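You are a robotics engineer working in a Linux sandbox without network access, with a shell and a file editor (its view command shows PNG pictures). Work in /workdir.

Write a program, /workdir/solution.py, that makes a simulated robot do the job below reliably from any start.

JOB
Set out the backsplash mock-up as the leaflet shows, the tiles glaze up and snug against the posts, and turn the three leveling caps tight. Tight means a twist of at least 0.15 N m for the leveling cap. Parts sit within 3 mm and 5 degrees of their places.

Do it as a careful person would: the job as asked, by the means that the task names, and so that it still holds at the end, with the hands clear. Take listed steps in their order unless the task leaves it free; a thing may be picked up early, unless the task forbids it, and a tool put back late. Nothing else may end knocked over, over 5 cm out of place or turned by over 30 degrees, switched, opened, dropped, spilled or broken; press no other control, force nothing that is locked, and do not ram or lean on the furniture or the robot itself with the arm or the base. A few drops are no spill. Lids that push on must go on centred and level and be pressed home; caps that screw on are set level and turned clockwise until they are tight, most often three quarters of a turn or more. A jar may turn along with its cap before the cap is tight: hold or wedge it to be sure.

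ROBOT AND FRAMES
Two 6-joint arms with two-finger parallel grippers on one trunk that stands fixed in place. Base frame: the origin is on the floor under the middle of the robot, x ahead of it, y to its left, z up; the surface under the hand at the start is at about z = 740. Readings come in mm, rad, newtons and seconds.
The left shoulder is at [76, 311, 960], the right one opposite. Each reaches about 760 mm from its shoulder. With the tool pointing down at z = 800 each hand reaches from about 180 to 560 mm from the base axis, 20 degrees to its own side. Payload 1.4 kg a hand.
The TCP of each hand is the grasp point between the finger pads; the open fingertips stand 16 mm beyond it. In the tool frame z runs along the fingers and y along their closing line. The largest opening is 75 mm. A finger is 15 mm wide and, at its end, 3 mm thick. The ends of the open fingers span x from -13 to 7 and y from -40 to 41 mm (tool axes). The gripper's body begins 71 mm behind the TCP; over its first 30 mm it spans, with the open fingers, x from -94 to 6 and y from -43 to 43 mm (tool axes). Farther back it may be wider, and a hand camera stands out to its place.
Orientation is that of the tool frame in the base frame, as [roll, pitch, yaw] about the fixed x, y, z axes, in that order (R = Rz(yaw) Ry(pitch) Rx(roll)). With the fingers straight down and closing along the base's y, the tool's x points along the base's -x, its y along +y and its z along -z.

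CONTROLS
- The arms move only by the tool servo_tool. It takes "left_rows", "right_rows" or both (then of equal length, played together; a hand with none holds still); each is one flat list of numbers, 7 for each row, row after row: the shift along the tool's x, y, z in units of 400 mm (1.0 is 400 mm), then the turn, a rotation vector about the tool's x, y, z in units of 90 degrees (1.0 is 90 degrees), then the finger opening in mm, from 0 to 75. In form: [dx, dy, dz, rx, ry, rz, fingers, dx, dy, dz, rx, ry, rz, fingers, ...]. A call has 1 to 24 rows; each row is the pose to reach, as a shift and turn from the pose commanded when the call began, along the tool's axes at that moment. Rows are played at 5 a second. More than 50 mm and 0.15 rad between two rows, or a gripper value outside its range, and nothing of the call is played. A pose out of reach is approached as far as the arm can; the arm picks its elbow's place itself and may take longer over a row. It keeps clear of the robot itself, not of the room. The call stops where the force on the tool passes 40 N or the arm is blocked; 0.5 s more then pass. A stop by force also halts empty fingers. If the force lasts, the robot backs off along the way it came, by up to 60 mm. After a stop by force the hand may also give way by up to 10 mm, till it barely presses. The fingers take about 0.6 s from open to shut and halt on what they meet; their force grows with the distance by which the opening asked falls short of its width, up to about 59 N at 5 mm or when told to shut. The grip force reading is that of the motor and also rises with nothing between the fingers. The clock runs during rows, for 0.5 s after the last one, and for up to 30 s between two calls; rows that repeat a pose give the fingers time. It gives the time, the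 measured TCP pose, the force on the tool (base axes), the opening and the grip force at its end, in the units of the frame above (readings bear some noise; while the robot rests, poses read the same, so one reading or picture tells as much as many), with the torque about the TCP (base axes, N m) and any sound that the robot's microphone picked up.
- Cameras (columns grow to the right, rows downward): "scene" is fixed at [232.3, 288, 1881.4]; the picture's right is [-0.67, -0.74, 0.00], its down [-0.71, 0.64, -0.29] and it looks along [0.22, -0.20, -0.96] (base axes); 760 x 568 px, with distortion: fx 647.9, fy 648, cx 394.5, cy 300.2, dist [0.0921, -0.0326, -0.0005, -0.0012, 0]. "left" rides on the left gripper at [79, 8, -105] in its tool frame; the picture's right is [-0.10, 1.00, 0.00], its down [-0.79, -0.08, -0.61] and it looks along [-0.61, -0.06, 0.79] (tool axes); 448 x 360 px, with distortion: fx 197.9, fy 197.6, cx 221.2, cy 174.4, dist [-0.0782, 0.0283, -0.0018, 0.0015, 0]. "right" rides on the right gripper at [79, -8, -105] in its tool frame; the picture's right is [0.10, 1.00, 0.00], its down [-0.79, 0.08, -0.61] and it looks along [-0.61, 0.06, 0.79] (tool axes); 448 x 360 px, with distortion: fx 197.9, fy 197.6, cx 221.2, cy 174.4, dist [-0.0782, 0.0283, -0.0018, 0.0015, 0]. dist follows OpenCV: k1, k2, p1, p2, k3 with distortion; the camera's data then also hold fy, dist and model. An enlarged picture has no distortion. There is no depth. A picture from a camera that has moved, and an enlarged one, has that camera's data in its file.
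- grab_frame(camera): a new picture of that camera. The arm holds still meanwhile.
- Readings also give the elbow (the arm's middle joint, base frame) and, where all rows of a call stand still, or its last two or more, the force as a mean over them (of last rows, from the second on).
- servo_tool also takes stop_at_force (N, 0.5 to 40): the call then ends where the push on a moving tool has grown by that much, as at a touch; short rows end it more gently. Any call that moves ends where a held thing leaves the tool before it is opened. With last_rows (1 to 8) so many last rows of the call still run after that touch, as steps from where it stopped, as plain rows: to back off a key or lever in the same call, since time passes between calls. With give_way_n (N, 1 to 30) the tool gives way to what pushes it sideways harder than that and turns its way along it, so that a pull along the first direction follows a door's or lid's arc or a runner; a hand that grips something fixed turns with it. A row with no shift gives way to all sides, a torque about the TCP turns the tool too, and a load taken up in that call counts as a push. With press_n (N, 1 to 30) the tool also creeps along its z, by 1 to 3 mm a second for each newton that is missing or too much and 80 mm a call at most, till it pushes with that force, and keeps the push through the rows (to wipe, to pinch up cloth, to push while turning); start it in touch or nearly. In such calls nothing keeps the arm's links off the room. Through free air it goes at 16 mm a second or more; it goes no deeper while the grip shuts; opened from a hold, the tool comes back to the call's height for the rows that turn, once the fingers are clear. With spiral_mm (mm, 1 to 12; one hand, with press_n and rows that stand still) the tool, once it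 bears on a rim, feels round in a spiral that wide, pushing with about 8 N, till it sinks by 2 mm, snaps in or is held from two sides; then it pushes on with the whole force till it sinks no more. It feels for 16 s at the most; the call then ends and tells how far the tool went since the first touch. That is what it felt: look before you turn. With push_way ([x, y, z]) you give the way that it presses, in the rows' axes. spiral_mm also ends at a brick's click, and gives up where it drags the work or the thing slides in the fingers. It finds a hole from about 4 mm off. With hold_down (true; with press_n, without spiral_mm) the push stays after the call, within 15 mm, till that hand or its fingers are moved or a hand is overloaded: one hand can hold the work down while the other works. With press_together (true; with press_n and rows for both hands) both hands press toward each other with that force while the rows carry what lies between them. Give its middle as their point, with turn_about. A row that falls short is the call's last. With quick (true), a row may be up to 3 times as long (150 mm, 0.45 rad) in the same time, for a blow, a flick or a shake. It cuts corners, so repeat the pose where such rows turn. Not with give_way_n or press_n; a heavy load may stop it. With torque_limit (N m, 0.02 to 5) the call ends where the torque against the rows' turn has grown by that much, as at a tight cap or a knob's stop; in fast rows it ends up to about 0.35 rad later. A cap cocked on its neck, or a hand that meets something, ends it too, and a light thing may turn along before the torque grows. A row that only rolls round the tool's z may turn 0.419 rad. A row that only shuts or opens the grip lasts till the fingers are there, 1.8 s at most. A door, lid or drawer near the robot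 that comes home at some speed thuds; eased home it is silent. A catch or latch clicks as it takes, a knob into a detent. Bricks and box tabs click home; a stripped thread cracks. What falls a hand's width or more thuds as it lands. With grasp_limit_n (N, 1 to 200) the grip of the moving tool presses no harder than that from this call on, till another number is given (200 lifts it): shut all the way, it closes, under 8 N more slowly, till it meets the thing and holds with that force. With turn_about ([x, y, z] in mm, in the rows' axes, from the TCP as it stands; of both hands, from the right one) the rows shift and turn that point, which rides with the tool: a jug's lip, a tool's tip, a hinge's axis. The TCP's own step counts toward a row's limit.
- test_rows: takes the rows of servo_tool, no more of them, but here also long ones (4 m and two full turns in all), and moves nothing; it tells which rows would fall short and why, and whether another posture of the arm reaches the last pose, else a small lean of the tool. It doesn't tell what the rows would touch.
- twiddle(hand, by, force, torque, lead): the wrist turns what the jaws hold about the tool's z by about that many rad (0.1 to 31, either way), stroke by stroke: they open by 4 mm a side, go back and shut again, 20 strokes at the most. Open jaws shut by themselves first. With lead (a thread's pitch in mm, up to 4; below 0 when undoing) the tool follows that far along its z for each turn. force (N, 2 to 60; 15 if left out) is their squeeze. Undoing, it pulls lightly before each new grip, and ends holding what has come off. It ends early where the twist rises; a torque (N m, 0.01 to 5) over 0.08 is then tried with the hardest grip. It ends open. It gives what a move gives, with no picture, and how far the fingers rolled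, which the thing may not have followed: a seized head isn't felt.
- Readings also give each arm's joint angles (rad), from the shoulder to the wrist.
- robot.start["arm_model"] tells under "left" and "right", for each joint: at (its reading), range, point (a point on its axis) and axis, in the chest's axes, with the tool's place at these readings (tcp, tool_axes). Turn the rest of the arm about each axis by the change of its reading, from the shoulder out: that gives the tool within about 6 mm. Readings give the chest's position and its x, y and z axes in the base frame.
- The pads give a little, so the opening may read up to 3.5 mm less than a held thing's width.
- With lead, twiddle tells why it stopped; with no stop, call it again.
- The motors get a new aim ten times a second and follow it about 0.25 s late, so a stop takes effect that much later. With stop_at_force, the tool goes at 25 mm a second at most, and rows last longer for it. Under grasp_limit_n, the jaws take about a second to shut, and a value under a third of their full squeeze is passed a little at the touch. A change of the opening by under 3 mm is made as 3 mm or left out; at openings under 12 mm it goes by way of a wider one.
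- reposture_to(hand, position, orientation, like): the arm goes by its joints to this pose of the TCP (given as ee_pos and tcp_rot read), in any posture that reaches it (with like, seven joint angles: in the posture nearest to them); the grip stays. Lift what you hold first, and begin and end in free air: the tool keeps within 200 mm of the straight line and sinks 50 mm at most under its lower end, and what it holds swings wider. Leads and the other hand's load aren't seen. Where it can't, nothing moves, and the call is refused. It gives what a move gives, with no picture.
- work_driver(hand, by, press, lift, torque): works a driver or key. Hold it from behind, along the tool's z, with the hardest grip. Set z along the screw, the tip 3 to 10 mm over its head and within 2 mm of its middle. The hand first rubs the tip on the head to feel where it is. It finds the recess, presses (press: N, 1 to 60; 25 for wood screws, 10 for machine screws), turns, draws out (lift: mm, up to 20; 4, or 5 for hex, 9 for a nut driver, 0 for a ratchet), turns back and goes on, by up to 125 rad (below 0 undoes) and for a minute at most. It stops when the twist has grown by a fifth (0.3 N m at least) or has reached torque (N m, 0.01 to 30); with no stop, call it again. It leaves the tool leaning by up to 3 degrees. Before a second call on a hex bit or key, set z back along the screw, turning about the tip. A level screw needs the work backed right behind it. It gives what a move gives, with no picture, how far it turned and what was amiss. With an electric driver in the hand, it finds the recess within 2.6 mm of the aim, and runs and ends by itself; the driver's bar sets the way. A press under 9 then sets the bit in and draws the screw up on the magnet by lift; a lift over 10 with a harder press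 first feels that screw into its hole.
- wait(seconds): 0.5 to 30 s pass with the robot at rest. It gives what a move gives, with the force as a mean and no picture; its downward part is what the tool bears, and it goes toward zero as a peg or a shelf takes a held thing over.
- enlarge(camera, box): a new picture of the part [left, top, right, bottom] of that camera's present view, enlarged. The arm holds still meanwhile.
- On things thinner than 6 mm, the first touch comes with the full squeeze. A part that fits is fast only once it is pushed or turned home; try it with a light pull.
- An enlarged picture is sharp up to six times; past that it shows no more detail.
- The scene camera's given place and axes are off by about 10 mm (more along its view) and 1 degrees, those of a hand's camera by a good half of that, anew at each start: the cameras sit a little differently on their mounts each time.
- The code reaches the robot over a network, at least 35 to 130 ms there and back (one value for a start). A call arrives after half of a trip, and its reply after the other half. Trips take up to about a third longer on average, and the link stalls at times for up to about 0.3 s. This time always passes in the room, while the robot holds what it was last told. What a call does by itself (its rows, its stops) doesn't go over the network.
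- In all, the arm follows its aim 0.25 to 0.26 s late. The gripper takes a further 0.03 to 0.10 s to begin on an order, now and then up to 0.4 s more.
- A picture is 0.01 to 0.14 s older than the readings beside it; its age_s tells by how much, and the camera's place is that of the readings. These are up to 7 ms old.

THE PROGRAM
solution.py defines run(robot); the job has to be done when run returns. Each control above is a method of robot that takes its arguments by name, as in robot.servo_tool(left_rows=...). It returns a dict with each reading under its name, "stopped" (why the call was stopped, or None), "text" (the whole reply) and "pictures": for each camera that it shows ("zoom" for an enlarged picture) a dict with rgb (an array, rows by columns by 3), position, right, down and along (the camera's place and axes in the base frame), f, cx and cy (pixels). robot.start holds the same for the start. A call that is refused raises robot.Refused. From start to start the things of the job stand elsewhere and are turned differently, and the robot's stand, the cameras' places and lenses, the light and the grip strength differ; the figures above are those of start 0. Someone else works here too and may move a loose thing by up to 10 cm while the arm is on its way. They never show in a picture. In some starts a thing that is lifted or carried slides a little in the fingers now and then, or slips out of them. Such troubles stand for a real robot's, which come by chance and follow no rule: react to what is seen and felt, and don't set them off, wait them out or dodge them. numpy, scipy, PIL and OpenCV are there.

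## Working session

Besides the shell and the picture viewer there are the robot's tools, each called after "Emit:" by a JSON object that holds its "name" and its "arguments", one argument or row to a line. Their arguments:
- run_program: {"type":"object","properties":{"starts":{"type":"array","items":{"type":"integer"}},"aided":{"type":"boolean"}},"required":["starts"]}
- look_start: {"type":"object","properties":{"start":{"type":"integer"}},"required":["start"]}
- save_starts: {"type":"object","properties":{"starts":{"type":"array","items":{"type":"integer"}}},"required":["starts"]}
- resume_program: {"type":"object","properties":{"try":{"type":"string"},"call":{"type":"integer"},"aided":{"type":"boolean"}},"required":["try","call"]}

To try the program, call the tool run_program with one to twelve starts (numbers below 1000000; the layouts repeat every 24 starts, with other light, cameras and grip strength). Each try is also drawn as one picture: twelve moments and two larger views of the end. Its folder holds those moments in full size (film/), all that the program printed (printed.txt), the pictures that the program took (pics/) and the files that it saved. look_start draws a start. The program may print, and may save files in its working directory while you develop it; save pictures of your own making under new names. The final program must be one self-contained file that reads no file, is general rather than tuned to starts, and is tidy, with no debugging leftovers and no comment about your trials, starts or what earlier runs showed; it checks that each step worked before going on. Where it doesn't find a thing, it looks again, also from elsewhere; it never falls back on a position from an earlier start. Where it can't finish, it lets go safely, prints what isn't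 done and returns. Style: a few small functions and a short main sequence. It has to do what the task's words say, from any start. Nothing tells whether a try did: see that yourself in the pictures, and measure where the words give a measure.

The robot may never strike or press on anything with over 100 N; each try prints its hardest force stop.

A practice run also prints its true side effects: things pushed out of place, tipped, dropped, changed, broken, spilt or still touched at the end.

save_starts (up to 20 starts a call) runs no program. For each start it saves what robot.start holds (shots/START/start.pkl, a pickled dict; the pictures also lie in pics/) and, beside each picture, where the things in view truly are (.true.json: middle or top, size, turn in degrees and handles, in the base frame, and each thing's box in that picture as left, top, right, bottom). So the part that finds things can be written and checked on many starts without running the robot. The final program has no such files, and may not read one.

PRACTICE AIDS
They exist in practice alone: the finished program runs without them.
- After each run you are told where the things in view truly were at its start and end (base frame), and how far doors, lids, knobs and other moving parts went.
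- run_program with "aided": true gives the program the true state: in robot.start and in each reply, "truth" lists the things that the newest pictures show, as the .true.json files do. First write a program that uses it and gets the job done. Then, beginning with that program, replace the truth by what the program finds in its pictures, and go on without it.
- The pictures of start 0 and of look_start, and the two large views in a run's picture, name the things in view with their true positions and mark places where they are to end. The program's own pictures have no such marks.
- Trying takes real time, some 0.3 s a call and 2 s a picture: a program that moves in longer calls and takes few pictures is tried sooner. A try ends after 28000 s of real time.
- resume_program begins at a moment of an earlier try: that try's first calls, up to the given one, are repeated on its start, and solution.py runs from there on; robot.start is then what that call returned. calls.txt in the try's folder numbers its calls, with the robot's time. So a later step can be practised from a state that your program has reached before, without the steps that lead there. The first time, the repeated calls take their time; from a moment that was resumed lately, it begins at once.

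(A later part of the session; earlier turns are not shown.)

```bash
cd /workdir/dev; ls; wc -l src/*; diff -r src src_v49 | head -80
```

```text
build.py
cal009.pkl
cal_006_start0.pkl
cal_006_start25.pkl
chk.py
dbg.py
e1.py
e10.py
e11.py
e12.py
e13.py
e14.py
e15.py
e16.py
e17.py
e18.py
e19.py
e2.py
e20.py
e21.py
e22.py
e23.py
e24.py
e3.py
e4.py
e5.py
e6.py
e7.py
e8.py
e9.py
ed.py
full.py
jt.py
kin0.py
lib.py
log.py
m1.py
m10.py
m2.py
m3.py
m4.py
m5.py
m6.py
m7.py
m8.py
m9.py
mont.py
nocap.py
notes.py
nt.sh
ov.py
p1.py
p10.py
p11.py
p12.py
p13.py
p14.py
p15.py
p2.py
p3.py
p4.py
p5.py
p6.py
p7.py
p8.py
p9.py
res.py
sm.sh
src
src_v17
src_v20
src_v30
src_v32
src_v33
src_v36
src_v38
src_v40
src_v46
src_v49
t1.py
t10.py
t11.py
t12.py
t13.py
t14.py
t15.py
t16.py
t17.py
t18.py
t19.py
t2.py
t20.py
t21.py
t22.py
t23.py
t24.py
t25.py
t26.py
t27.py
t28.py
t29.py
t3.py
t30.py
t31.py
t32.py
t33.py
t34.py
t35.py
t36.py
t37.py
t38.py
t39.py
t4.py
t40.py
t41.py
t42.py
t43.py
t44.py
t45.py
t46.py
t47.py
t48.py
t49.py
t5.py
t50.py
t51.py
t52.py
t53.py
t54.py
t55.py
t56.py
t57.py
t58.py
t6.py
t7.py
t8.py
t9.py
tl.py
traj.py
util.py
v0.py
   82 src/10_geo.py
  140 src/20_shapes.py
  262 src/30_arm.py
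  206 src/40_vision.py
   83 src/42_map.py
   36 src/44_calib.py
  293 src/50_bench.py
  305 src/60_plan.py
  429 src/70_skills.py
   61 src/80_job.py
 1897 total
diff -r src/30_arm.py src_v49/30_arm.py
105c105
<         self.opening, self.adrift, self.shunned = 75.0, True, []
---
>         self.opening, self.straightest, self.adrift, self.shunned = 75.0, LOWEST[2], True, []
153a154,155
>             if 'force' in str(self.reply['stopped']) and self.q[2] < TAUT_ELBOW:
>                 self.straightest = max(self.straightest, self.q[2] + 0.04)
214,215c216
<             if not self.glide(aim):
<                 break
---
>             self.glide(aim)
diff -r src/60_plan.py src_v49/60_plan.py
76c76
<     fine = (room > 0.05) & (slack(arm.joints(shift(z=HOVER) @ tools)) > 0.02)
---
>     fine = (room > 0.05) & (elbow > arm.straightest) & (slack(arm.joints(shift(z=HOVER) @ tools)) > 0.02)
131,134c131
<     """The best way to take the thing: to its slot, or to a spot from which it can go there.
< 
<     What can be dragged nearer is not taken at full stretch.
<     """
---
>     """The best way to take the thing: to its slot, or to a spot from which it can go there."""
138,140c135
<     taking = np.array([cost + slanted + effort(relief, arm, thing.pose @ tools, wide) for arm in bench.arms])
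<     if thing.kind not in TOPPLED:
<         taking[np.array([arm.joints(thing.pose @ tools)[:, 2] < TAUT_ELBOW for arm in bench.arms])] = np.inf
---
>     taking = [cost + slanted + effort(relief, arm, thing.pose @ tools, wide) for arm in bench.arms]
```

```bash
cd /workdir/dev; cp -r src src_v50; cat build.py; cat dbg.py; cat full.py; python3 build.py dbg.py full.py; wc -l ../solution.py; cat src/10_geo.py src/20_shapes.py src/30_arm.py
```

```text
import sys,glob,pickle,base64,zlib
src=''.join(open(f).read() for f in sorted(glob.glob('/workdir/dev/src/*.py')))
for f in sys.argv[1:]:
    if f.startswith('ck='):
        CKS={}
        for x in f[3:].split(','):
            r,n=x.split(':');ck=pickle.load(open(f'/workdir/runs/{r}/log.pkl','rb'))[1][n];print('resume',r,'at call',ck[0]);CKS[x]=ck
        src+='\n\nCKS=pickle.loads(zlib.decompress(base64.b64decode(%r)))\n'%base64.b64encode(zlib.compress(pickle.dumps(CKS)))
    else: src+='\n\n'+open('/workdir/dev/'+f).read()
open('/workdir/solution.py','w').write(src.rstrip()+'\n')
import pickle,copy,traceback,base64,zlib
np.set_printoptions(precision=1,suppress=True,linewidth=190)
LOG=[];CK={};LIMIT=[4500]
class Proxy:
    def __init__(s,r,n=0): s.r=r;s.start=dict(r.start,pictures={'left':dict(f=198,cx=222,cy=177),'right':dict(f=198,cx=222,cy=177),**r.start.get('pictures',{})});s.Refused=r.Refused;s.n=n;s.t=0;s.truth=r.start.get('truth')
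    def __getattr__(s,k):
        def f(**a):
            if s.t>LIMIT[0]:raise SystemError('time limit')
            rep=getattr(s.r,k)(**a);s.n+=1;s.t=rep.get('time',s.t);s.truth=rep.get('truth',s.truth)
            if k!='enlarge':LOG.append(('call',s.n,k,{x:y for x,y in a.items() if 'rows' not in x},{x:y for x,y in rep.items() if x not in('pictures','truth')}))
            elif 'truth' in rep:LOG.append(('truth',s.n,rep['truth']))
            return rep
        return f
P=[None]
_vi=View.__init__
def _view(s,arm,*a,**k):
    _vi(s,arm,*a,**k);s.n=P[0].n;LOG.append(('view',s.n,dict(side=arm.side,q=s.q,sense=s.sense,width=s.width,f=s.f,centre=s.centre,errors=arm.errors)))
View.__init__=_view
_fi=Fit.__init__
def _fit(s,view,kind,guess,*a,**k):
    _fi(s,view,kind,guess,*a,**k)
    if kind!='board' or s.score>.5:LOG.append(('fit',view.n,kind,s.score,s.seen,guess,s.pose,np.float32(view.pixels(carry(s.seen,s.points))) if s.score else None,getattr(s,'hits',None)))
Fit.__init__=_fit
_pl=Arm.play
def _play(s,aims,*a,**k):
    r=_pl(s,aims,*a,**k);LOG.append(('aim',P[0].n,s.side,s.aim,s.q,s.sense));return r
Arm.play=_play
def note(*a):
    t=' '.join(f'{x:.2f}' if isinstance(x,float) else str(x) for x in a);LOG.append(('note',P[0].n,f'[{P[0].n} t{P[0].t:.0f}] {t}'))
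def st(p): return to_step(p)*[1,1,1,1/DEG,1/DEG,1/DEG]
def checkpoint(b,name):
    CK[name]=(P[0].n,dict(arms=[{k:(b.things.index(v) if k=='held' and v else v) for k,v in vars(a).items() if k not in('robot','reply')} for a in b.arms],top=b.top.corners,
      things=[(t.kind,t.pose,t.solids[0].corners if t.kind=='leaflet' else None,ALL.index(t.slot) if t.slot else None,t.measured) for t in b.things]));CK[name]=pickle.loads(pickle.dumps(CK[name]));note('checkpoint',name)
ALL=FAR_ROW+NEAR_ROW+SPACERS+[TRIM]+CAPS
def restore(robot,ck):
    n,d=ck;P[0].n=n;b=Bench(robot);b.top=Solid(d['top'])
    for k,p,c,s,m in d['things']:
        t=Thing(k,p,None if c is None else [Solid(c)]);t.slot=None if s is None else ALL[s];t.measured=m;b.things.append(t)
    b.board=b.things[0];b.done=[t.slot for t in b.things if t.slot]
    for a,x in zip(b.arms,d['arms']):
        vars(a).update(x)
        if a.held is not None:a.held=b.things[a.held]
    return b
def harness(robot,f):
    P[0]=Proxy(robot)
    try: f(P[0])
    except Exception: note(traceback.format_exc());print(traceback.format_exc()[-120:])
    try: final(robot)
    except Exception: note(traceback.format_exc())
    pickle.dump((LOG,CK),open('log.pkl','wb'));print('calls',P[0].n,'t',P[0].t)
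def resumed(robot):
    def d(ck): return sum(np.abs(Arm(robot,a['side']).q-a['q']).sum() for a in ck[1]['arms'])
    ck=min(CKS.values(),key=d);b=restore(robot,ck);note('resumed',d(ck));return b
def traced(name,show):
    f=globals()[name]
    def g(*a,**k):
        r=f(*a,**k);note(name,*show(r,*a));return r
    globals()[name]=g
def true_of(b,t):
    T=P[0].truth or [];N={'teal tile':'teal sub','cream tile':'cream sub','half tile':'half','spacer':'spacer','trim':'trim','cap':'cap'}[t.kind]
    B=[x for x in T if 'board' in x['name']];C=[x for x in T if N in x['name']]
    if not B or not C:return None
    B=shift(*B[0]['centre'][:2],764)@turn(Z,B[0]['yaw']*DEG);me=inv(b.board.pose)@t.pose
    x=min(C,key=lambda x:norm((inv(B)@shift(*x['centre']))[:2,3]-me[:2,3]));p=inv(B)@shift(*x['centre'])@turn(Z,x['yaw']*DEG)
    return np.array([*(p-me)[:2,3],x['foot_top_z'][0]-764-me[2,3],((yaw_of(p)-yaw_of(me))/DEG+90*(t.kind=='spacer')+90)%180-90,x['tilt']])
traced('pick',lambda r,b,p:(p.thing.kind,p.arm.side[0],'c',float(p.cost),'lean',round(np.degrees(np.arccos(-p.grasp[2,2]))),'stage' if p.spot is not None else '','w',p.arm.width,('exp %d'%(48+2*(abs(p.grasp[1,1])>.7)) if p.thing.kind=='half tile' else ''),st(p.arm.grasp@squared(p.thing.kind,p.grasp))))
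traced('drag',lambda r,b,p:(p.thing.kind,p.arm.side[0],'to',p.spot[:2,3],'got',p.thing.place[:2]))
traced('inspect',lambda r,b,t:(t.slot.kind,t.slot.seat[:2,3].round(),r,'true-me',true_of(b,t)))
_ex=Bench.examine
def _examine(b,t):
    was=t.pose;r=_ex(b,t);d=st(inv(was)@t.pose)
    if not r or norm(d[:2])>6 or (abs(d[5])>3 and 'tile' in t.kind and abs(abs(d[5])-90)>4):note('examine',t.kind,r,t.place[:2],'vs exp',d[[0,1,5]])
    return r
Bench.examine=_examine
_la=Bench.look_again
def _look(b):
    n=len(b.things);_la(b);note('look_again',[(t.kind,t.place[:2].round()) for t in b.things[n:]])
Bench.look_again=_look

import builtins
def print(*a):
    if a and str(a[0]).startswith('Trying'):note('TROUBLE',*a[1:])
    else:builtins.print(*a)
traced('push',lambda r,b,t,w,a:(w[:2],[(x.side[0],round(x.opening+12)) for x in b.arms if not x.is_parked]))
traced('plan_righting',lambda r,b,t:(t.kind,float(r.cost),'tilt',round(np.degrees(np.arccos(t.pose[2,2]))),'to',None if r.spot is None else round(np.degrees(np.arccos(r.spot[2,2])))))
traced('find_joint',lambda r,*a:(r,))
traced('lower_into',lambda r,b,a,*k:(float(r),(inv(b.board.pose)@a.pose@a.grasp)[:3,3],st(inv(b.board.pose)@a.pose@a.grasp@inv(a.grasp)@inv(k[0]())@b.board.pose)[3:]))
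_me=Bench.measure_end
def _ends(b,t,e=None):
    was=t.pose;r=_me(b,t,e)
    if not e:note('end',bool(r),st(inv(was)@t.pose),'true-me',true_of(b,t))
    return r
Bench.measure_end=_ends
traced('hole_miss',lambda r,b,t,p:(p,r,'tilt',(true_of(b,t) if P[0].truth else [None])[-1]))
_mh=Bench.measure_held
def _held(b,a):
    g=a.grasp;r=_mh(b,a);d=st(inv(g)@a.grasp)
    sc=[round(l[3],2) for l in LOG[-2:] if l[0]=='fit']
    if a.grasp is g or abs(d).max()>1.5:note('held',sc,d)
Bench.measure_held=_held

def final(robot):
    T=robot.grab_frame(camera='scene').get('truth')
    if not T:return
    B=[x for x in T if 'board' in x['name']][0];B=shift(*B['centre'][:2],764)@turn(Z,B['yaw']*DEG);out=[]
    N={'teal tile':'teal sub','cream tile':'cream sub','half tile':'half','spacer':'spacer','trim':'trim','cap':'cap'}
    for s in SLOTS:
        C=[x for x in T if N[s.kind] in x['name']]
        if not C:out.append(s.kind[:2]+' ?');continue
        x=min(C,key=lambda x:norm((inv(B)@shift(*x['centre']))[:2,3]-s.seat[:2,3]));p=inv(B)@shift(*x['centre'])@turn(Z,x['yaw']*DEG)
        d=(p-s.seat)[:2,3]
        out.append(s.kind[:2]+(' --' if norm(d)>20 else ' %.1f,%.1f,z%d'%(*d,x['foot_top_z'][0]-764)+('' if s.kind=='cap' else ',%d'%round((yaw_of(p)/DEG+90)%180-90))+(' t%d'%x['tilt'] if x['tilt'] else '')))
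    LOG.append(('final',P[0].n,' | '.join(out)))
_fill=fill
def fill(b,slot,*a):
    BB[0]=b
    if len(CK)==0:note(''.join(t.kind[:2] for t in b.things));checkpoint(b,'stock')
    _fill(b,slot,*a);checkpoint(b,str(ALL.index(slot)))
BB=[None]
def tc(b,t):
    C=min([x for x in P[0].truth or [] if 'cap' in x['name']],key=lambda x:norm(np.array(x['centre'][:2])-t.place[:2]),default=None)
    return () if not C else ('true',C['foot_top_z'][0]-774,C['yaw'],C['tilt'])
_hc=height_of_cap;HS=[]
def height_of_cap(b,a,c):
    h=_hc(b,a,c);HS.append('%.1f'%h+('/%d'%tc(b,c)[1] if tc(b,c) else ''));return h
_bt=bears_twist
def bears_twist(*a):
    r=_bt(*a);HS.append('T' if r else 'f');return r
_ti=tighten
def tighten(b,c):
    try:return _ti(b,c)
    finally:note('tighten',' '.join(HS),*tc(b,c));HS.clear()
STEPS[-1]=(CAPS,start_cap,tighten)
traced('plan_turning',lambda r,*a:(float(r.cost),r.arm.side,len(r.grasp),'lean',round(np.degrees(np.arccos(-r.grasp[0,2,2])))))
_run=run
def run(robot): harness(robot,_run)
2037 ../solution.py
"""Sets out the backsplash mock-up: two rows of tiles, spacers, edge trim and three leveling caps.

Lengths are in mm, poses are 4x4 matrices.  The hand cameras find the parts by colour and measure
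them by fitting their edges.  Every such fit also refines a model of each arm's errors, so that
moves can be planned in the true frame of the table.
"""
from collections import defaultdict, namedtuple
from contextlib import suppress

import cv2
import numpy as np
from numpy.linalg import inv, norm
from scipy.ndimage import gaussian_filter1d, maximum_filter1d, minimum_filter
from scipy.spatial import ConvexHull
from scipy.spatial.transform import Rotation

DEG = np.pi / 180
X, Y, Z = 0, 1, 2
UP = np.array([0.0, 0.0, 1.0])


class Trouble(Exception):
    """A step did not work out."""


# ---------------------------------------------------------------- poses (all work on stacks)

def shift(x=0.0, y=0.0, z=0.0):
    place = np.stack(np.broadcast_arrays(x, y, z), -1)
    pose = np.tile(np.eye(4), place.shape[:-1] + (1, 1))
    pose[..., :3, 3] = place
    return pose


def turn(axis, angle):
    i, j = (axis + 1) % 3, (axis + 2) % 3
    pose = np.tile(np.eye(4), np.shape(angle) + (1, 1))
    pose[..., i, i] = pose[..., j, j] = np.cos(angle)
    pose[..., j, i], pose[..., i, j] = np.sin(angle), -np.sin(angle)
    return pose


def to_pose(step):
    """The pose of a shift and a rotation vector."""
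    step = np.array(step, float)
    pose = shift(step[..., 0], step[..., 1], step[..., 2])
    pose[..., :3, :3] = Rotation.from_rotvec(step[..., 3:].reshape(-1, 3)).as_matrix().reshape(pose[..., :3, :3].shape)
    return pose


def to_step(pose):
    spin = Rotation.from_matrix(pose[..., :3, :3].reshape(-1, 3, 3)).as_rotvec()
    return np.concatenate([pose[..., :3, 3], spin.reshape(pose.shape[:-2] + (3,))], -1)


def carry(pose, points):
    """Points given in the frame `pose`, in the outer frame."""
    return np.asarray(points, float) @ np.swapaxes(pose[..., :3, :3], -1, -2) + pose[..., None, :3, 3]


def yaw_of(pose):
    return np.arctan2(pose[..., 1, 0], pose[..., 0, 0])


def flat(pose, z):
    """The level pose at height z that is nearest to `pose`."""
    return shift(pose[..., 0, 3], pose[..., 1, 3], z) @ turn(Z, yaw_of(pose))


def straight(start, end):
    """Poses along the straight way from start to end."""
    step = to_step(inv(start) @ end)
    count = int(norm(step[:3]) / 10 + norm(step[3:]) / 0.1) + 2
    return start @ to_pose(np.arange(1, count + 1)[:, None] / count * step)


def grid(*axes):
    return [values.ravel() for values in np.meshgrid(*axes, indexing='ij')]


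DOWN = turn(Y, np.pi)


# ---------------------------------------------------------------- shapes

class Solid:
    """A convex body with its faces and edges."""

    def __init__(self, corners):
        self.corners = np.array(corners, float)
        hull = ConvexHull(self.corners)
        self.faces = np.unique(hull.equations.round(6), axis=0)
        edges = []
        for i, (triangle, neighbours) in enumerate(zip(hull.simplices, hull.neighbors)):
            for k, j in enumerate(neighbours):
                normals = hull.equations[[i, j], :3]
                if i < j and normals[0] @ normals[1] < 0.9999:
                    edges.append(np.vstack([self.corners[np.delete(triangle, k)], normals]))
        self.edges = np.array(edges)

    def depth(self, points):
        """How far inside the points lie; negative outside."""
        return -(points @ self.faces[:, :3].T + self.faces[:, 3]).max(-1)

    def hides(self, points, eye, margin):
        """Whether the solid, grown by the margin, is in the way from each point to the eye."""
        start = points @ self.faces[:, :3].T + self.faces[:, 3] - margin
        rate = (eye - points) @ self.faces[:, :3].T + 1e-9
        cross = -start / rate
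        return np.where(rate < 0, cross, 0).max(1).clip(0) < np.where(rate > 0, cross, 1).min(1)


def box(x, y, z):
    return Solid(np.transpose(grid(x, y, z)))


def bevelled(x, y, bottom, top, bevel):
    """An upright box, given by half its length and width, with bevelled edges."""
    cores = [(x, y - bevel, top - bevel), (x - bevel, y, top - bevel), (x - bevel, y - bevel, top)]
    return Solid(np.vstack([box((-a, a), (-b, b), (bottom, c)).corners for a, b, c in cores]))


def lathe(rings, x=0.0, y=0.0, sides=16):
    """A round body from (radius, height) pairs."""
    angles = np.arange(sides) * 2 * np.pi / sides
    return Solid([(x + r * np.cos(a), y + r * np.sin(a), z) for r, z in rings for a in angles])


TABLE, BOARD_TOP, TILE_THICK = 740.0, 764.0, 10.0
POSTS, PINS, PIN_Y = (-104.0, 0.0, 104.0), (-165.0, 165.0), -60.0
POST_HEIGHT, PIN_HEIGHT, BLADE = 34.0, 10.0, 8.3

# The board's origin is the middle of its top; that of a part is the middle of its underside.
SHAPES = {
    'board': [box((-185, 185), (-80, 80), (-24, 0))]
    + [box((x - 11, x + 11), (-1.8, 1.8), (0, 9)) for x in POSTS]
    + [box((x - 1.8, x + 1.8), (1.8, 12), (0, 9)) for x in POSTS]
    + [lathe([(3.8, 12), (3.8, 32), (2.5, POST_HEIGHT)], x, sides=12) for x in POSTS]
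    + [lathe([(3, 0), (3, 8.5), (1.8, PIN_HEIGHT)], x, PIN_Y, sides=12) for x in PINS],
    'teal tile': [box((-50, 50), (-25, 25), (0, TILE_THICK))],
    'cream tile': [box((-50, 50), (-25, 25), (0, TILE_THICK))],
    'half tile': [box((-24, 24), (-25, 25), (0, TILE_THICK))],
    'trim': [box((-174, 174), (-7, 7), (0, 11))],
    'spacer': [box((-8.7, 8.7), (-1.3, 1.3), (0, BLADE)), box((-9.8, 9.8), (-9.8, 9.8), (BLADE, 10.5)),
               bevelled(8.5, 5.8, 10.5, 24.6, 1.4)],
    'cap': [lathe([(18.2, 0), (18.2, 2.8), (13.5, 11)], sides=24),
            lathe([(14.2, 11), (13.8, 24), (12.9, 32.5), (11.7, 35)], sides=24)],
    'block': [box((-50, 50), (-23, 23), (0, 20)), box((-12, 12), (-45, 45), (0, 7))],
}
NARROWEST = {'teal tile': 40, 'cream tile': 40, 'half tile': 38, 'trim': 7, 'spacer': 6, 'cap': 16}
WEIGHTS = {'teal tile': 1.1, 'cream tile': 1.1, 'half tile': 0.53, 'trim': 0.6, 'spacer': 0.0, 'cap': 0.1}
PRINTED_LINES = np.array([[(-172, 0, 0), (172, 0, 0)], [(-172, 52, 0), (172, 52, 0)],
                          [(-154, -46, 0), (-154, 66, 0)], [(154, -46, 0), (154, 66, 0)]], float)

# A finger's cross-sections: tool z, tool x of the back edge, thickness.  Its front edge is at x = 7.
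FINGER = np.array([(16, -5, 2.5), (-11, -33, 7.0), (-40, -64, 16.0), (-58, -105, 23.0), (-70, -105, 23.0)])
FRONT, TIP, TAPER = 7.0, 16.0, 1 / 6
FINGER_EDGES = np.array([(x, y, z) for z, back, thick in np.linspace(FINGER[0], FINGER[1], 28)
                         for x in (back, FRONT) for y in (-thick, thick)])
HAND_BODY = [box((-96, 7), (-48, 48), (-92, -66)), box((-95, -15), (-30, 30), (-150, -92))]
< truncated lines 308-344 >
...ts along its length."""
        shares = np.linspace(-1, 1, int(self.corners[:, 0].max() / 10) + 1)[1:-1]
        return np.vstack([self.corners] + [self.corners * (share, 1, 1) for share in shares])


class Relief:
    """The height of the table and of the things on it, millimetre by millimetre."""

    ORIGIN, SIZE = np.array([100, -800]), np.array([800, 1600])

    def __init__(self, things):
        heights = np.full(self.SIZE[::-1], TABLE, np.float32)
        for corners in sorted((carry(thing.pose, solid.corners) for thing in things for solid in thing.solids),
                              key=lambda corners: corners[:, 2].max()):
            hull = cv2.convexHull(np.int32((corners[:, :2] - self.ORIGIN).round()))
            cv2.fillConvexPoly(heights, hull, float(corners[:, 2].max()))
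        self.grown = {0: heights}

    def clearance(self, points, margin):
        """How far each set of points lies above all that is within the margin of it, sideways."""
        if margin not in self.grown:
            shape = cv2.MORPH_ELLIPSE if margin < 12 else cv2.MORPH_RECT
            self.grown[margin] = cv2.dilate(self.grown[0], cv2.getStructuringElement(shape, (2 * margin + 1,) * 2))
        cells = np.clip(points[..., :2] - self.ORIGIN + 0.5, 0, self.SIZE - 1).astype(int)
        return (points[..., 2] - self.grown[margin][cells[..., 1], cells[..., 0]]).min(-1)


# ---------------------------------------------------------------- the arms

LINKS = [shift(), shift(x=20), shift(z=264), shift(245, 0, 60), shift(x=74), shift()]
AXES = (Z, Y, Y, Y, Z, X)
FLANGE = shift(166.2, 0, -44) @ turn(Y, 90 * DEG)
LOWEST = np.array([-2.4, -0.5, -1.15, -1.49, -1.49, -2.01])
HIGHEST = np.array([2.4, 1.9, 1.35, 1.49, 1.49, 2.01])
STIFF_ELBOW, TAUT_ELBOW = -0.7, -0.9
DRAW_IN = np.array([0, -0.49, 1, -0.51, 0, 0])
FRICTION = np.array([0.27, 0.47, 0.58, 0.47, 0.48, 0.48]) * DEG
FRICTION_PER_LOAD = np.array([0, 0.052, 0, 0, 0, 0]) * DEG
PAYLOAD_SHARE = np.array([0, 0.2, 0.2, 1, 1, 1])
NIMBLENESS = np.array([0, 0, 0, 0.6, 2, 2]) * DEG
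PLAY = 0.125 * DEG
STIFFNESS = np.array([80, 80, 80, 10, 10, 10])
MASSES = [(1, 1.0, (0, 0, 132)), (2, 1.0, (122, 0, 30)), (3, 0.5, (74, 0, 0)), (5, 1.0, (56, 0, -4))]

# An arm's errors: joint offsets, sag per N m, backlash, the stand's pose and the camera's mount.
OFFSET, SAG, BACKLASH, STAND, MOUNT = (slice(i, i + 6) for i in range(0, 30, 6))
USUAL_ERRORS = np.concatenate([np.zeros(6), np.array([0, 0.05, 0.1, 0.5, 0.5, 0.3]) * DEG,
                               np.array([0.15, 0.03, 0, 0, 0.1, 0.055]) * DEG, np.zeros(12)])
ERROR_SPREAD = np.concatenate([np.array([2, 1, 1, 3, 2, 3]) * DEG, np.array([1e-3, 0.1, 0.15, 0.4, 0.4, 0.3]) * DEG,
                               np.array([0.06, 0.03, 0.03, 0.04, 0.06, 0.05]) * DEG,
                               [3, 3, 3, DEG, DEG, 0.01 * DEG], [7, 7, 7, 0.7 * DEG, 0.7 * DEG, 0.7 * DEG]])


def link_poses(q):
    poses = [np.eye(4)]
    for i, (link, axis) in enumerate(zip(LINKS, AXES)):
        poses.append(poses[-1] @ link @ turn(axis, q[..., i]))
    return poses[1:]


def gravity_torques(q):
    links = link_poses(q)
    torques = np.zeros(q.shape)
    for link, mass, centre in MASSES:
        for i in range(link + 1):
            lever = carry(links[link], [centre])[..., 0, :] - links[i][..., :3, 3]
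            torques[..., i] += (np.cross(lever, (0, 0, -9.81e-3 * mass)) * links[i][..., :3, AXES[i]]).sum(-1)
    return torques


def jacobian(q, point=(0, 0, 12)):
    """For each joint, how fast a point of the tool frame shifts and the tool turns."""
    links = np.array(link_poses(q))
    axes = links[range(6), :3, AXES]
    return np.hstack([np.cross(axes, carry(links[-1] @ FLANGE, [point]) - links[:, :3, 3]), axes])


def count_rows(path):
    """How many rows the steps between joint positions take at full pace."""
    poses = link_poses(path)[-1] @ FLANGE
    steps = to_step(inv(poses[:-1]) @ poses[1:])
    return np.maximum(norm(steps[:, :3], axis=1) / 30, norm(steps[:, 3:], axis=1) / 0.095)


def senses(sense, path):
    """Where each joint stands within its backlash, from -1 to 1, after each step of a path."""
    found = []
    for step in np.diff(path, axis=0):
        sense = np.clip(sense + step / PLAY, -1, 1)
        found.append(sense)
    return np.array(found)


def joints_for(pose):
    """Inverse kinematics in the arm's own frame; a pose out of reach gives a straight elbow."""
    wrist = pose @ inv(FLANGE)
    swing = np.arctan2(wrist[..., 1, 3], wrist[..., 0, 3])
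    wrist = turn(Z, -swing) @ wrist
    pitch = np.arctan2(-wrist[..., 2, 0], wrist[..., 0, 0])
    out, up = wrist[..., 0, 3] - 20 - 74 * np.cos(pitch), wrist[..., 2, 3] + 74 * np.sin(pitch)
    upper, fore = 264, np.hypot(245, 60)
    bend = np.arccos(np.clip((out ** 2 + up ** 2 - upper ** 2 - fore ** 2) / (2 * upper * fore), -1, 1))
    shoulder = np.arctan2(out, up) - np.arctan2(fore * np.sin(bend), upper + fore * np.cos(bend))
    elbow = bend - np.arctan2(245, 60)
    return np.stack([swing, shoulder, elbow, pitch - shoulder - elbow, np.arcsin(wrist[..., 1, 0].clip(-1, 1)),
                     np.arctan2(-wrist[..., 1, 2], wrist[..., 1, 1])], -1)


def slack(q):
    """How far the joints are from their limits."""
    return np.minimum(q - LOWEST, HIGHEST - q).min(-1)


def body_gap(tools):
    """How far the hand stays from the robot's own stand."""
    points = carry(tools, HAND_CORNERS)
    return np.max([points[..., 0] - 175, np.abs(points[..., 1]) - 540, points[..., 2] - 1020], 0).min(-1)


class Arm:
    """One arm: its readings, the model of its errors, and its moves."""

    def __init__(self, robot, side):
        self.robot, self.side = robot, side
        self.outward = 1 if side == 'left' else -1
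        self.base = shift(60, 300 * self.outward, 960)
        self.lens = turn(Z, 5.6 * DEG * self.outward) @ shift(79.6, 0, -105) @ turn(Z, 90 * DEG) @ turn(X, -37.75 * DEG)
        self.parked = np.array([0.9 * self.outward, -0.2, 0.23, 1.3, 0, 0])
        self.errors = USUAL_ERRORS.copy()
        self.sense = np.zeros(6)
        self.opening, self.adrift, self.shunned = 75.0, True, []
        self.held = self.grasp = self.q = None
        self.read(robot.start)
        self.aim = self.q

    def read(self, reply):
        pose = shift(*reply[self.side + '_ee_pos'])
        pose[:3, :3] = Rotation.from_euler('xyz', reply[self.side + '_tcp_rot']).as_matrix()
        q = joints_for(inv(self.base) @ pose)
        self.q, self.sense = q, senses(self.sense, [q if self.q is None else self.q, q])[0]
        self.width = reply[self.side + '_width']
        self.reply = reply

    def true_pose(self, q, sense=0.0, errors=None):
        """Where the tool really is when the joints read q and last moved in the given sense."""
        errors = self.errors if errors is None else errors
        bent = q + errors[..., OFFSET] + errors[..., SAG] * gravity_torques(q) - errors[..., BACKLASH] * sense
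        return self.base @ to_pose(errors[..., STAND]) @ link_poses(bent)[-1] @ FLANGE

    @property
    def pose(self):
        return self.true_pose(self.q, self.sense)

    @property
    def is_parked(self):
        return np.abs(self.q - self.parked).max() < 0.1

    @property
    def camera(self):
        """The camera's true pose in the tool frame."""
        return self.lens @ to_pose(self.errors[MOUNT])

    def joints(self, pose):
        """The readings, backlash aside, at which the tool is truly at `pose`."""
        bent = joints_for(inv(self.base @ to_pose(self.errors[STAND])) @ pose)
        return bent - self.errors[OFFSET] - self.errors[SAG] * gravity_torques(bent)

    def play(self, aims, opening=None, **options):
        """Sends joint aims as rows; tells whether they were played to the end."""
        self.opening = self.opening if opening is None else opening
        aims = np.vstack([self.aim, np.clip(aims, LOWEST - 0.03, HIGHEST + 0.03)])
        aims = np.vstack([np.linspace(start, end, int(rows / 1.5) + 2)[1:] for start, end, rows in zip(aims, aims[1:], count_rows(aims))])
        for first in range(0, len(aims), 24):
            poses = link_poses(np.vstack([self.aim, aims[first:first + 24]]))[-1] @ FLANGE
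            steps = to_step(inv(poses[0]) @ poses[1:]) / np.repeat([400, np.pi / 2], 3)
            rows = np.column_stack([steps, np.full(len(steps), self.opening)])
            self.read(self.robot.servo_tool(**{self.side + '_rows': rows.ravel().tolist()}, **options))
            done = not self.reply['stopped'] and 'out of reach' not in self.reply['text']
            self.aim, self.adrift = (aims[first:first + 24][-1], self.adrift) if done else (self.q, True)
            self.check_hold()
            if not done:
                return False
        return True

    def anchor(self):
        """Sets the robot's aim anew to where the arm rests.  Rows count from it, and a stop leaves it only roughly known."""
        if self.adrift:
            self.read(self.robot.wait(seconds=1))
            aim = self.q + self.lead(self.q)
            pose = self.base @ link_poses(aim)[-1] @ FLANGE
            with suppress(self.robot.Refused):
                self.read(self.robot.reposture_to(hand=self.side, position=pose[:3, 3].tolist(),
                                                  orientation=Rotation.from_matrix(pose[:3, :3]).as_euler('xyz').tolist(),
                                                  like=list(self.reply[self.side + '_joint angles'])))
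                self.aim, self.adrift = aim, bool(self.reply['stopped'])

    def check_hold(self):
        thing = self.held
        if thing and (self.width < NARROWEST[thing.kind] or 'left the tool' in str(self.reply['stopped'])):
            thing.pose, thing.slot, thing.measured, self.held = flat(self.pose @ self.grasp, TABLE), None, False, None
            self.shunned.append(self.q)
            raise Trouble('the %s is not in the fingers' % thing.kind)

    def lead(self, q, heading=0, force=(0, 0, 0)):
        """How far the aims must be ahead of the joints to move them, bear the load and exert a force."""
        torques = jacobian(q)[:, :len(force)] @ force
        if self.held:
            torques += PAYLOAD_SHARE * jacobian(q, self.grasp[:3, 3])[:, Z] * WEIGHTS[self.held.kind]
        return heading * (FRICTION + FRICTION_PER_LOAD * np.abs(gravity_torques(q))) + torques / 1000 / STIFFNESS

    def follow(self, path, opening=None, pace=1.0, force=(0, 0, 0), relax=True, **options):
        """Moves through joint positions; tells whether nothing stopped it."""
        sense, backlash = self.sense, self.errors[BACKLASH]
        path = np.vstack([self.q - backlash * sense, path])
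        rows = count_rows(path) / pace * (1 + 8 * np.maximum(STIFF_ELBOW - path[1:, 2], 0) * min(pace, 1))
        time = np.append(0, np.cumsum(rows + 1e-9))
        ticks = np.linspace(0, time[-1], int(time[-1]) + 2)
        path = np.column_stack([np.interp(ticks, time, joint) for joint in path.T])
        headings = senses(0, 1.5 * path)
        path += backlash * np.vstack([sense, senses(sense, 2 * path)])
        aims = [q + self.lead(q, heading, force) for q, heading in zip(path[1:], headings)]
        run_up = np.linspace(self.aim, aims[0], int(count_rows(np.array([self.aim, aims[0]]))[0] / max(pace * 1.3, 0.45)) + 2)
        aims = [*run_up[1:-1], *aims, aims[-1], aims[-1]] + [path[-1] + self.lead(path[-1], 0, force)] * relax
        done = self.play(np.array(aims), opening, **options)
        if path[:, 2].min() < STIFF_ELBOW - 0.15:
            self.read(self.robot.wait(seconds=1.2))
        if done:
            self.sense = senses(sense, path + np.linspace(0, self.q - path[-1], len(path)))[-1]
        return done

    def glide(self, *poses, pace=0.3, **options):
        """Moves the tool along straight lines through the poses."""
        starts = (self.pose,) + poses
        return self.follow(np.vstack([self.joints(straight(*ends)) for ends in zip(starts, poses)]), pace=pace, **options)

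    def settle_at(self, pose):
        """Glides down to a pose in free air; if it comes to rest too far off, it rises and allows for that."""
        aim = pose
        for leeway in (1, 1.3, 1.6, 2):
            if not self.glide(aim):
                break
            miss = (self.pose - pose)[:3, 3]
            if np.all(np.abs(miss) < leeway * np.array([3.5, 3.5, 1.8])):
                return
            aim = shift(*-0.7 * miss.clip(-6, (6, 6, 3))) @ aim
            self.glide(shift(z=16) @ aim)
        self.shunned, self.adrift = self.shunned + [self.q], True
        raise Trouble('the %s hand does not come to rest where it should' % self.side)

    def steer(self, pose, within, frame=np.eye(4)):
        """Aims a dip at a pose, within x, y and degrees in a level frame, by short pushes of the wrist joints."""
        extra = np.zeros((2, 6))
        rest = np.clip(self.aim, *(self.q + self.lead(self.q, side) for side in (-0.5, 0.5)))
        for _ in range(10):
            rates = jacobian(self.q, (0, 0, 0))
            weights = np.zeros((3, 6))
            weights[:2, :3] = frame[:3, :2].T @ (np.eye(3) - np.outer(rates[1, :3] / rates[1, Z], UP))
            weights[2, 5] = 1 / DEG
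            weights /= np.array(within)[:, None]
            miss = weights @ np.append((pose - self.pose)[:3, 3], to_step(pose @ inv(self.pose))[3:])
            if np.abs(miss).max() < 1:
                return
            rates = weights @ rates.T * NIMBLENESS
            need = NIMBLENESS * np.linalg.solve(rates.T @ rates + np.eye(6), rates.T @ miss)
            need /= max(1, np.abs(need).max() / (2.5 * DEG))
            need[np.abs(need) < min(0.08 * DEG, 0.5 * np.abs(need).max())] = 0
            heading, goal = np.sign(need), self.q + need
            side = (np.int32(heading > 0), range(6))
            rest = np.where(heading, goal + self.lead(goal), rest)
            push = rest + self.lead(goal, heading) - self.lead(goal) + heading * extra[side]
            self.play(np.array([push, push, rest]))
            extra[side] += np.clip(0.8 * heading * (goal - self.q), -0.2 * DEG, 0.25 * DEG)

    def dip(self, height):
        """Lowers the tool to a height, or till it bears on something, by the shoulder alone, which keeps it best on its course."""
        shoulder = np.eye(6)[1]
        start = self.aim + shoulder * (self.q + self.lead(self.q, 1) - self.aim)
        for share in (0.6, 1, 1.4):
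            depth = share * (self.pose[Z, 3] - height)
            if depth > 0.7 * share:
                end = start + shoulder * depth / -jacobian(self.q)[1, Z]
                self.play(np.vstack([np.linspace(start, end, int(depth / 2) + 2), end]))
                start = self.aim
        self.play(np.array([self.aim + shoulder * (self.q + self.lead(self.q) - self.aim)]))

    def grip(self, opening, **options):
        self.play(self.aim[None], opening, **options)
```

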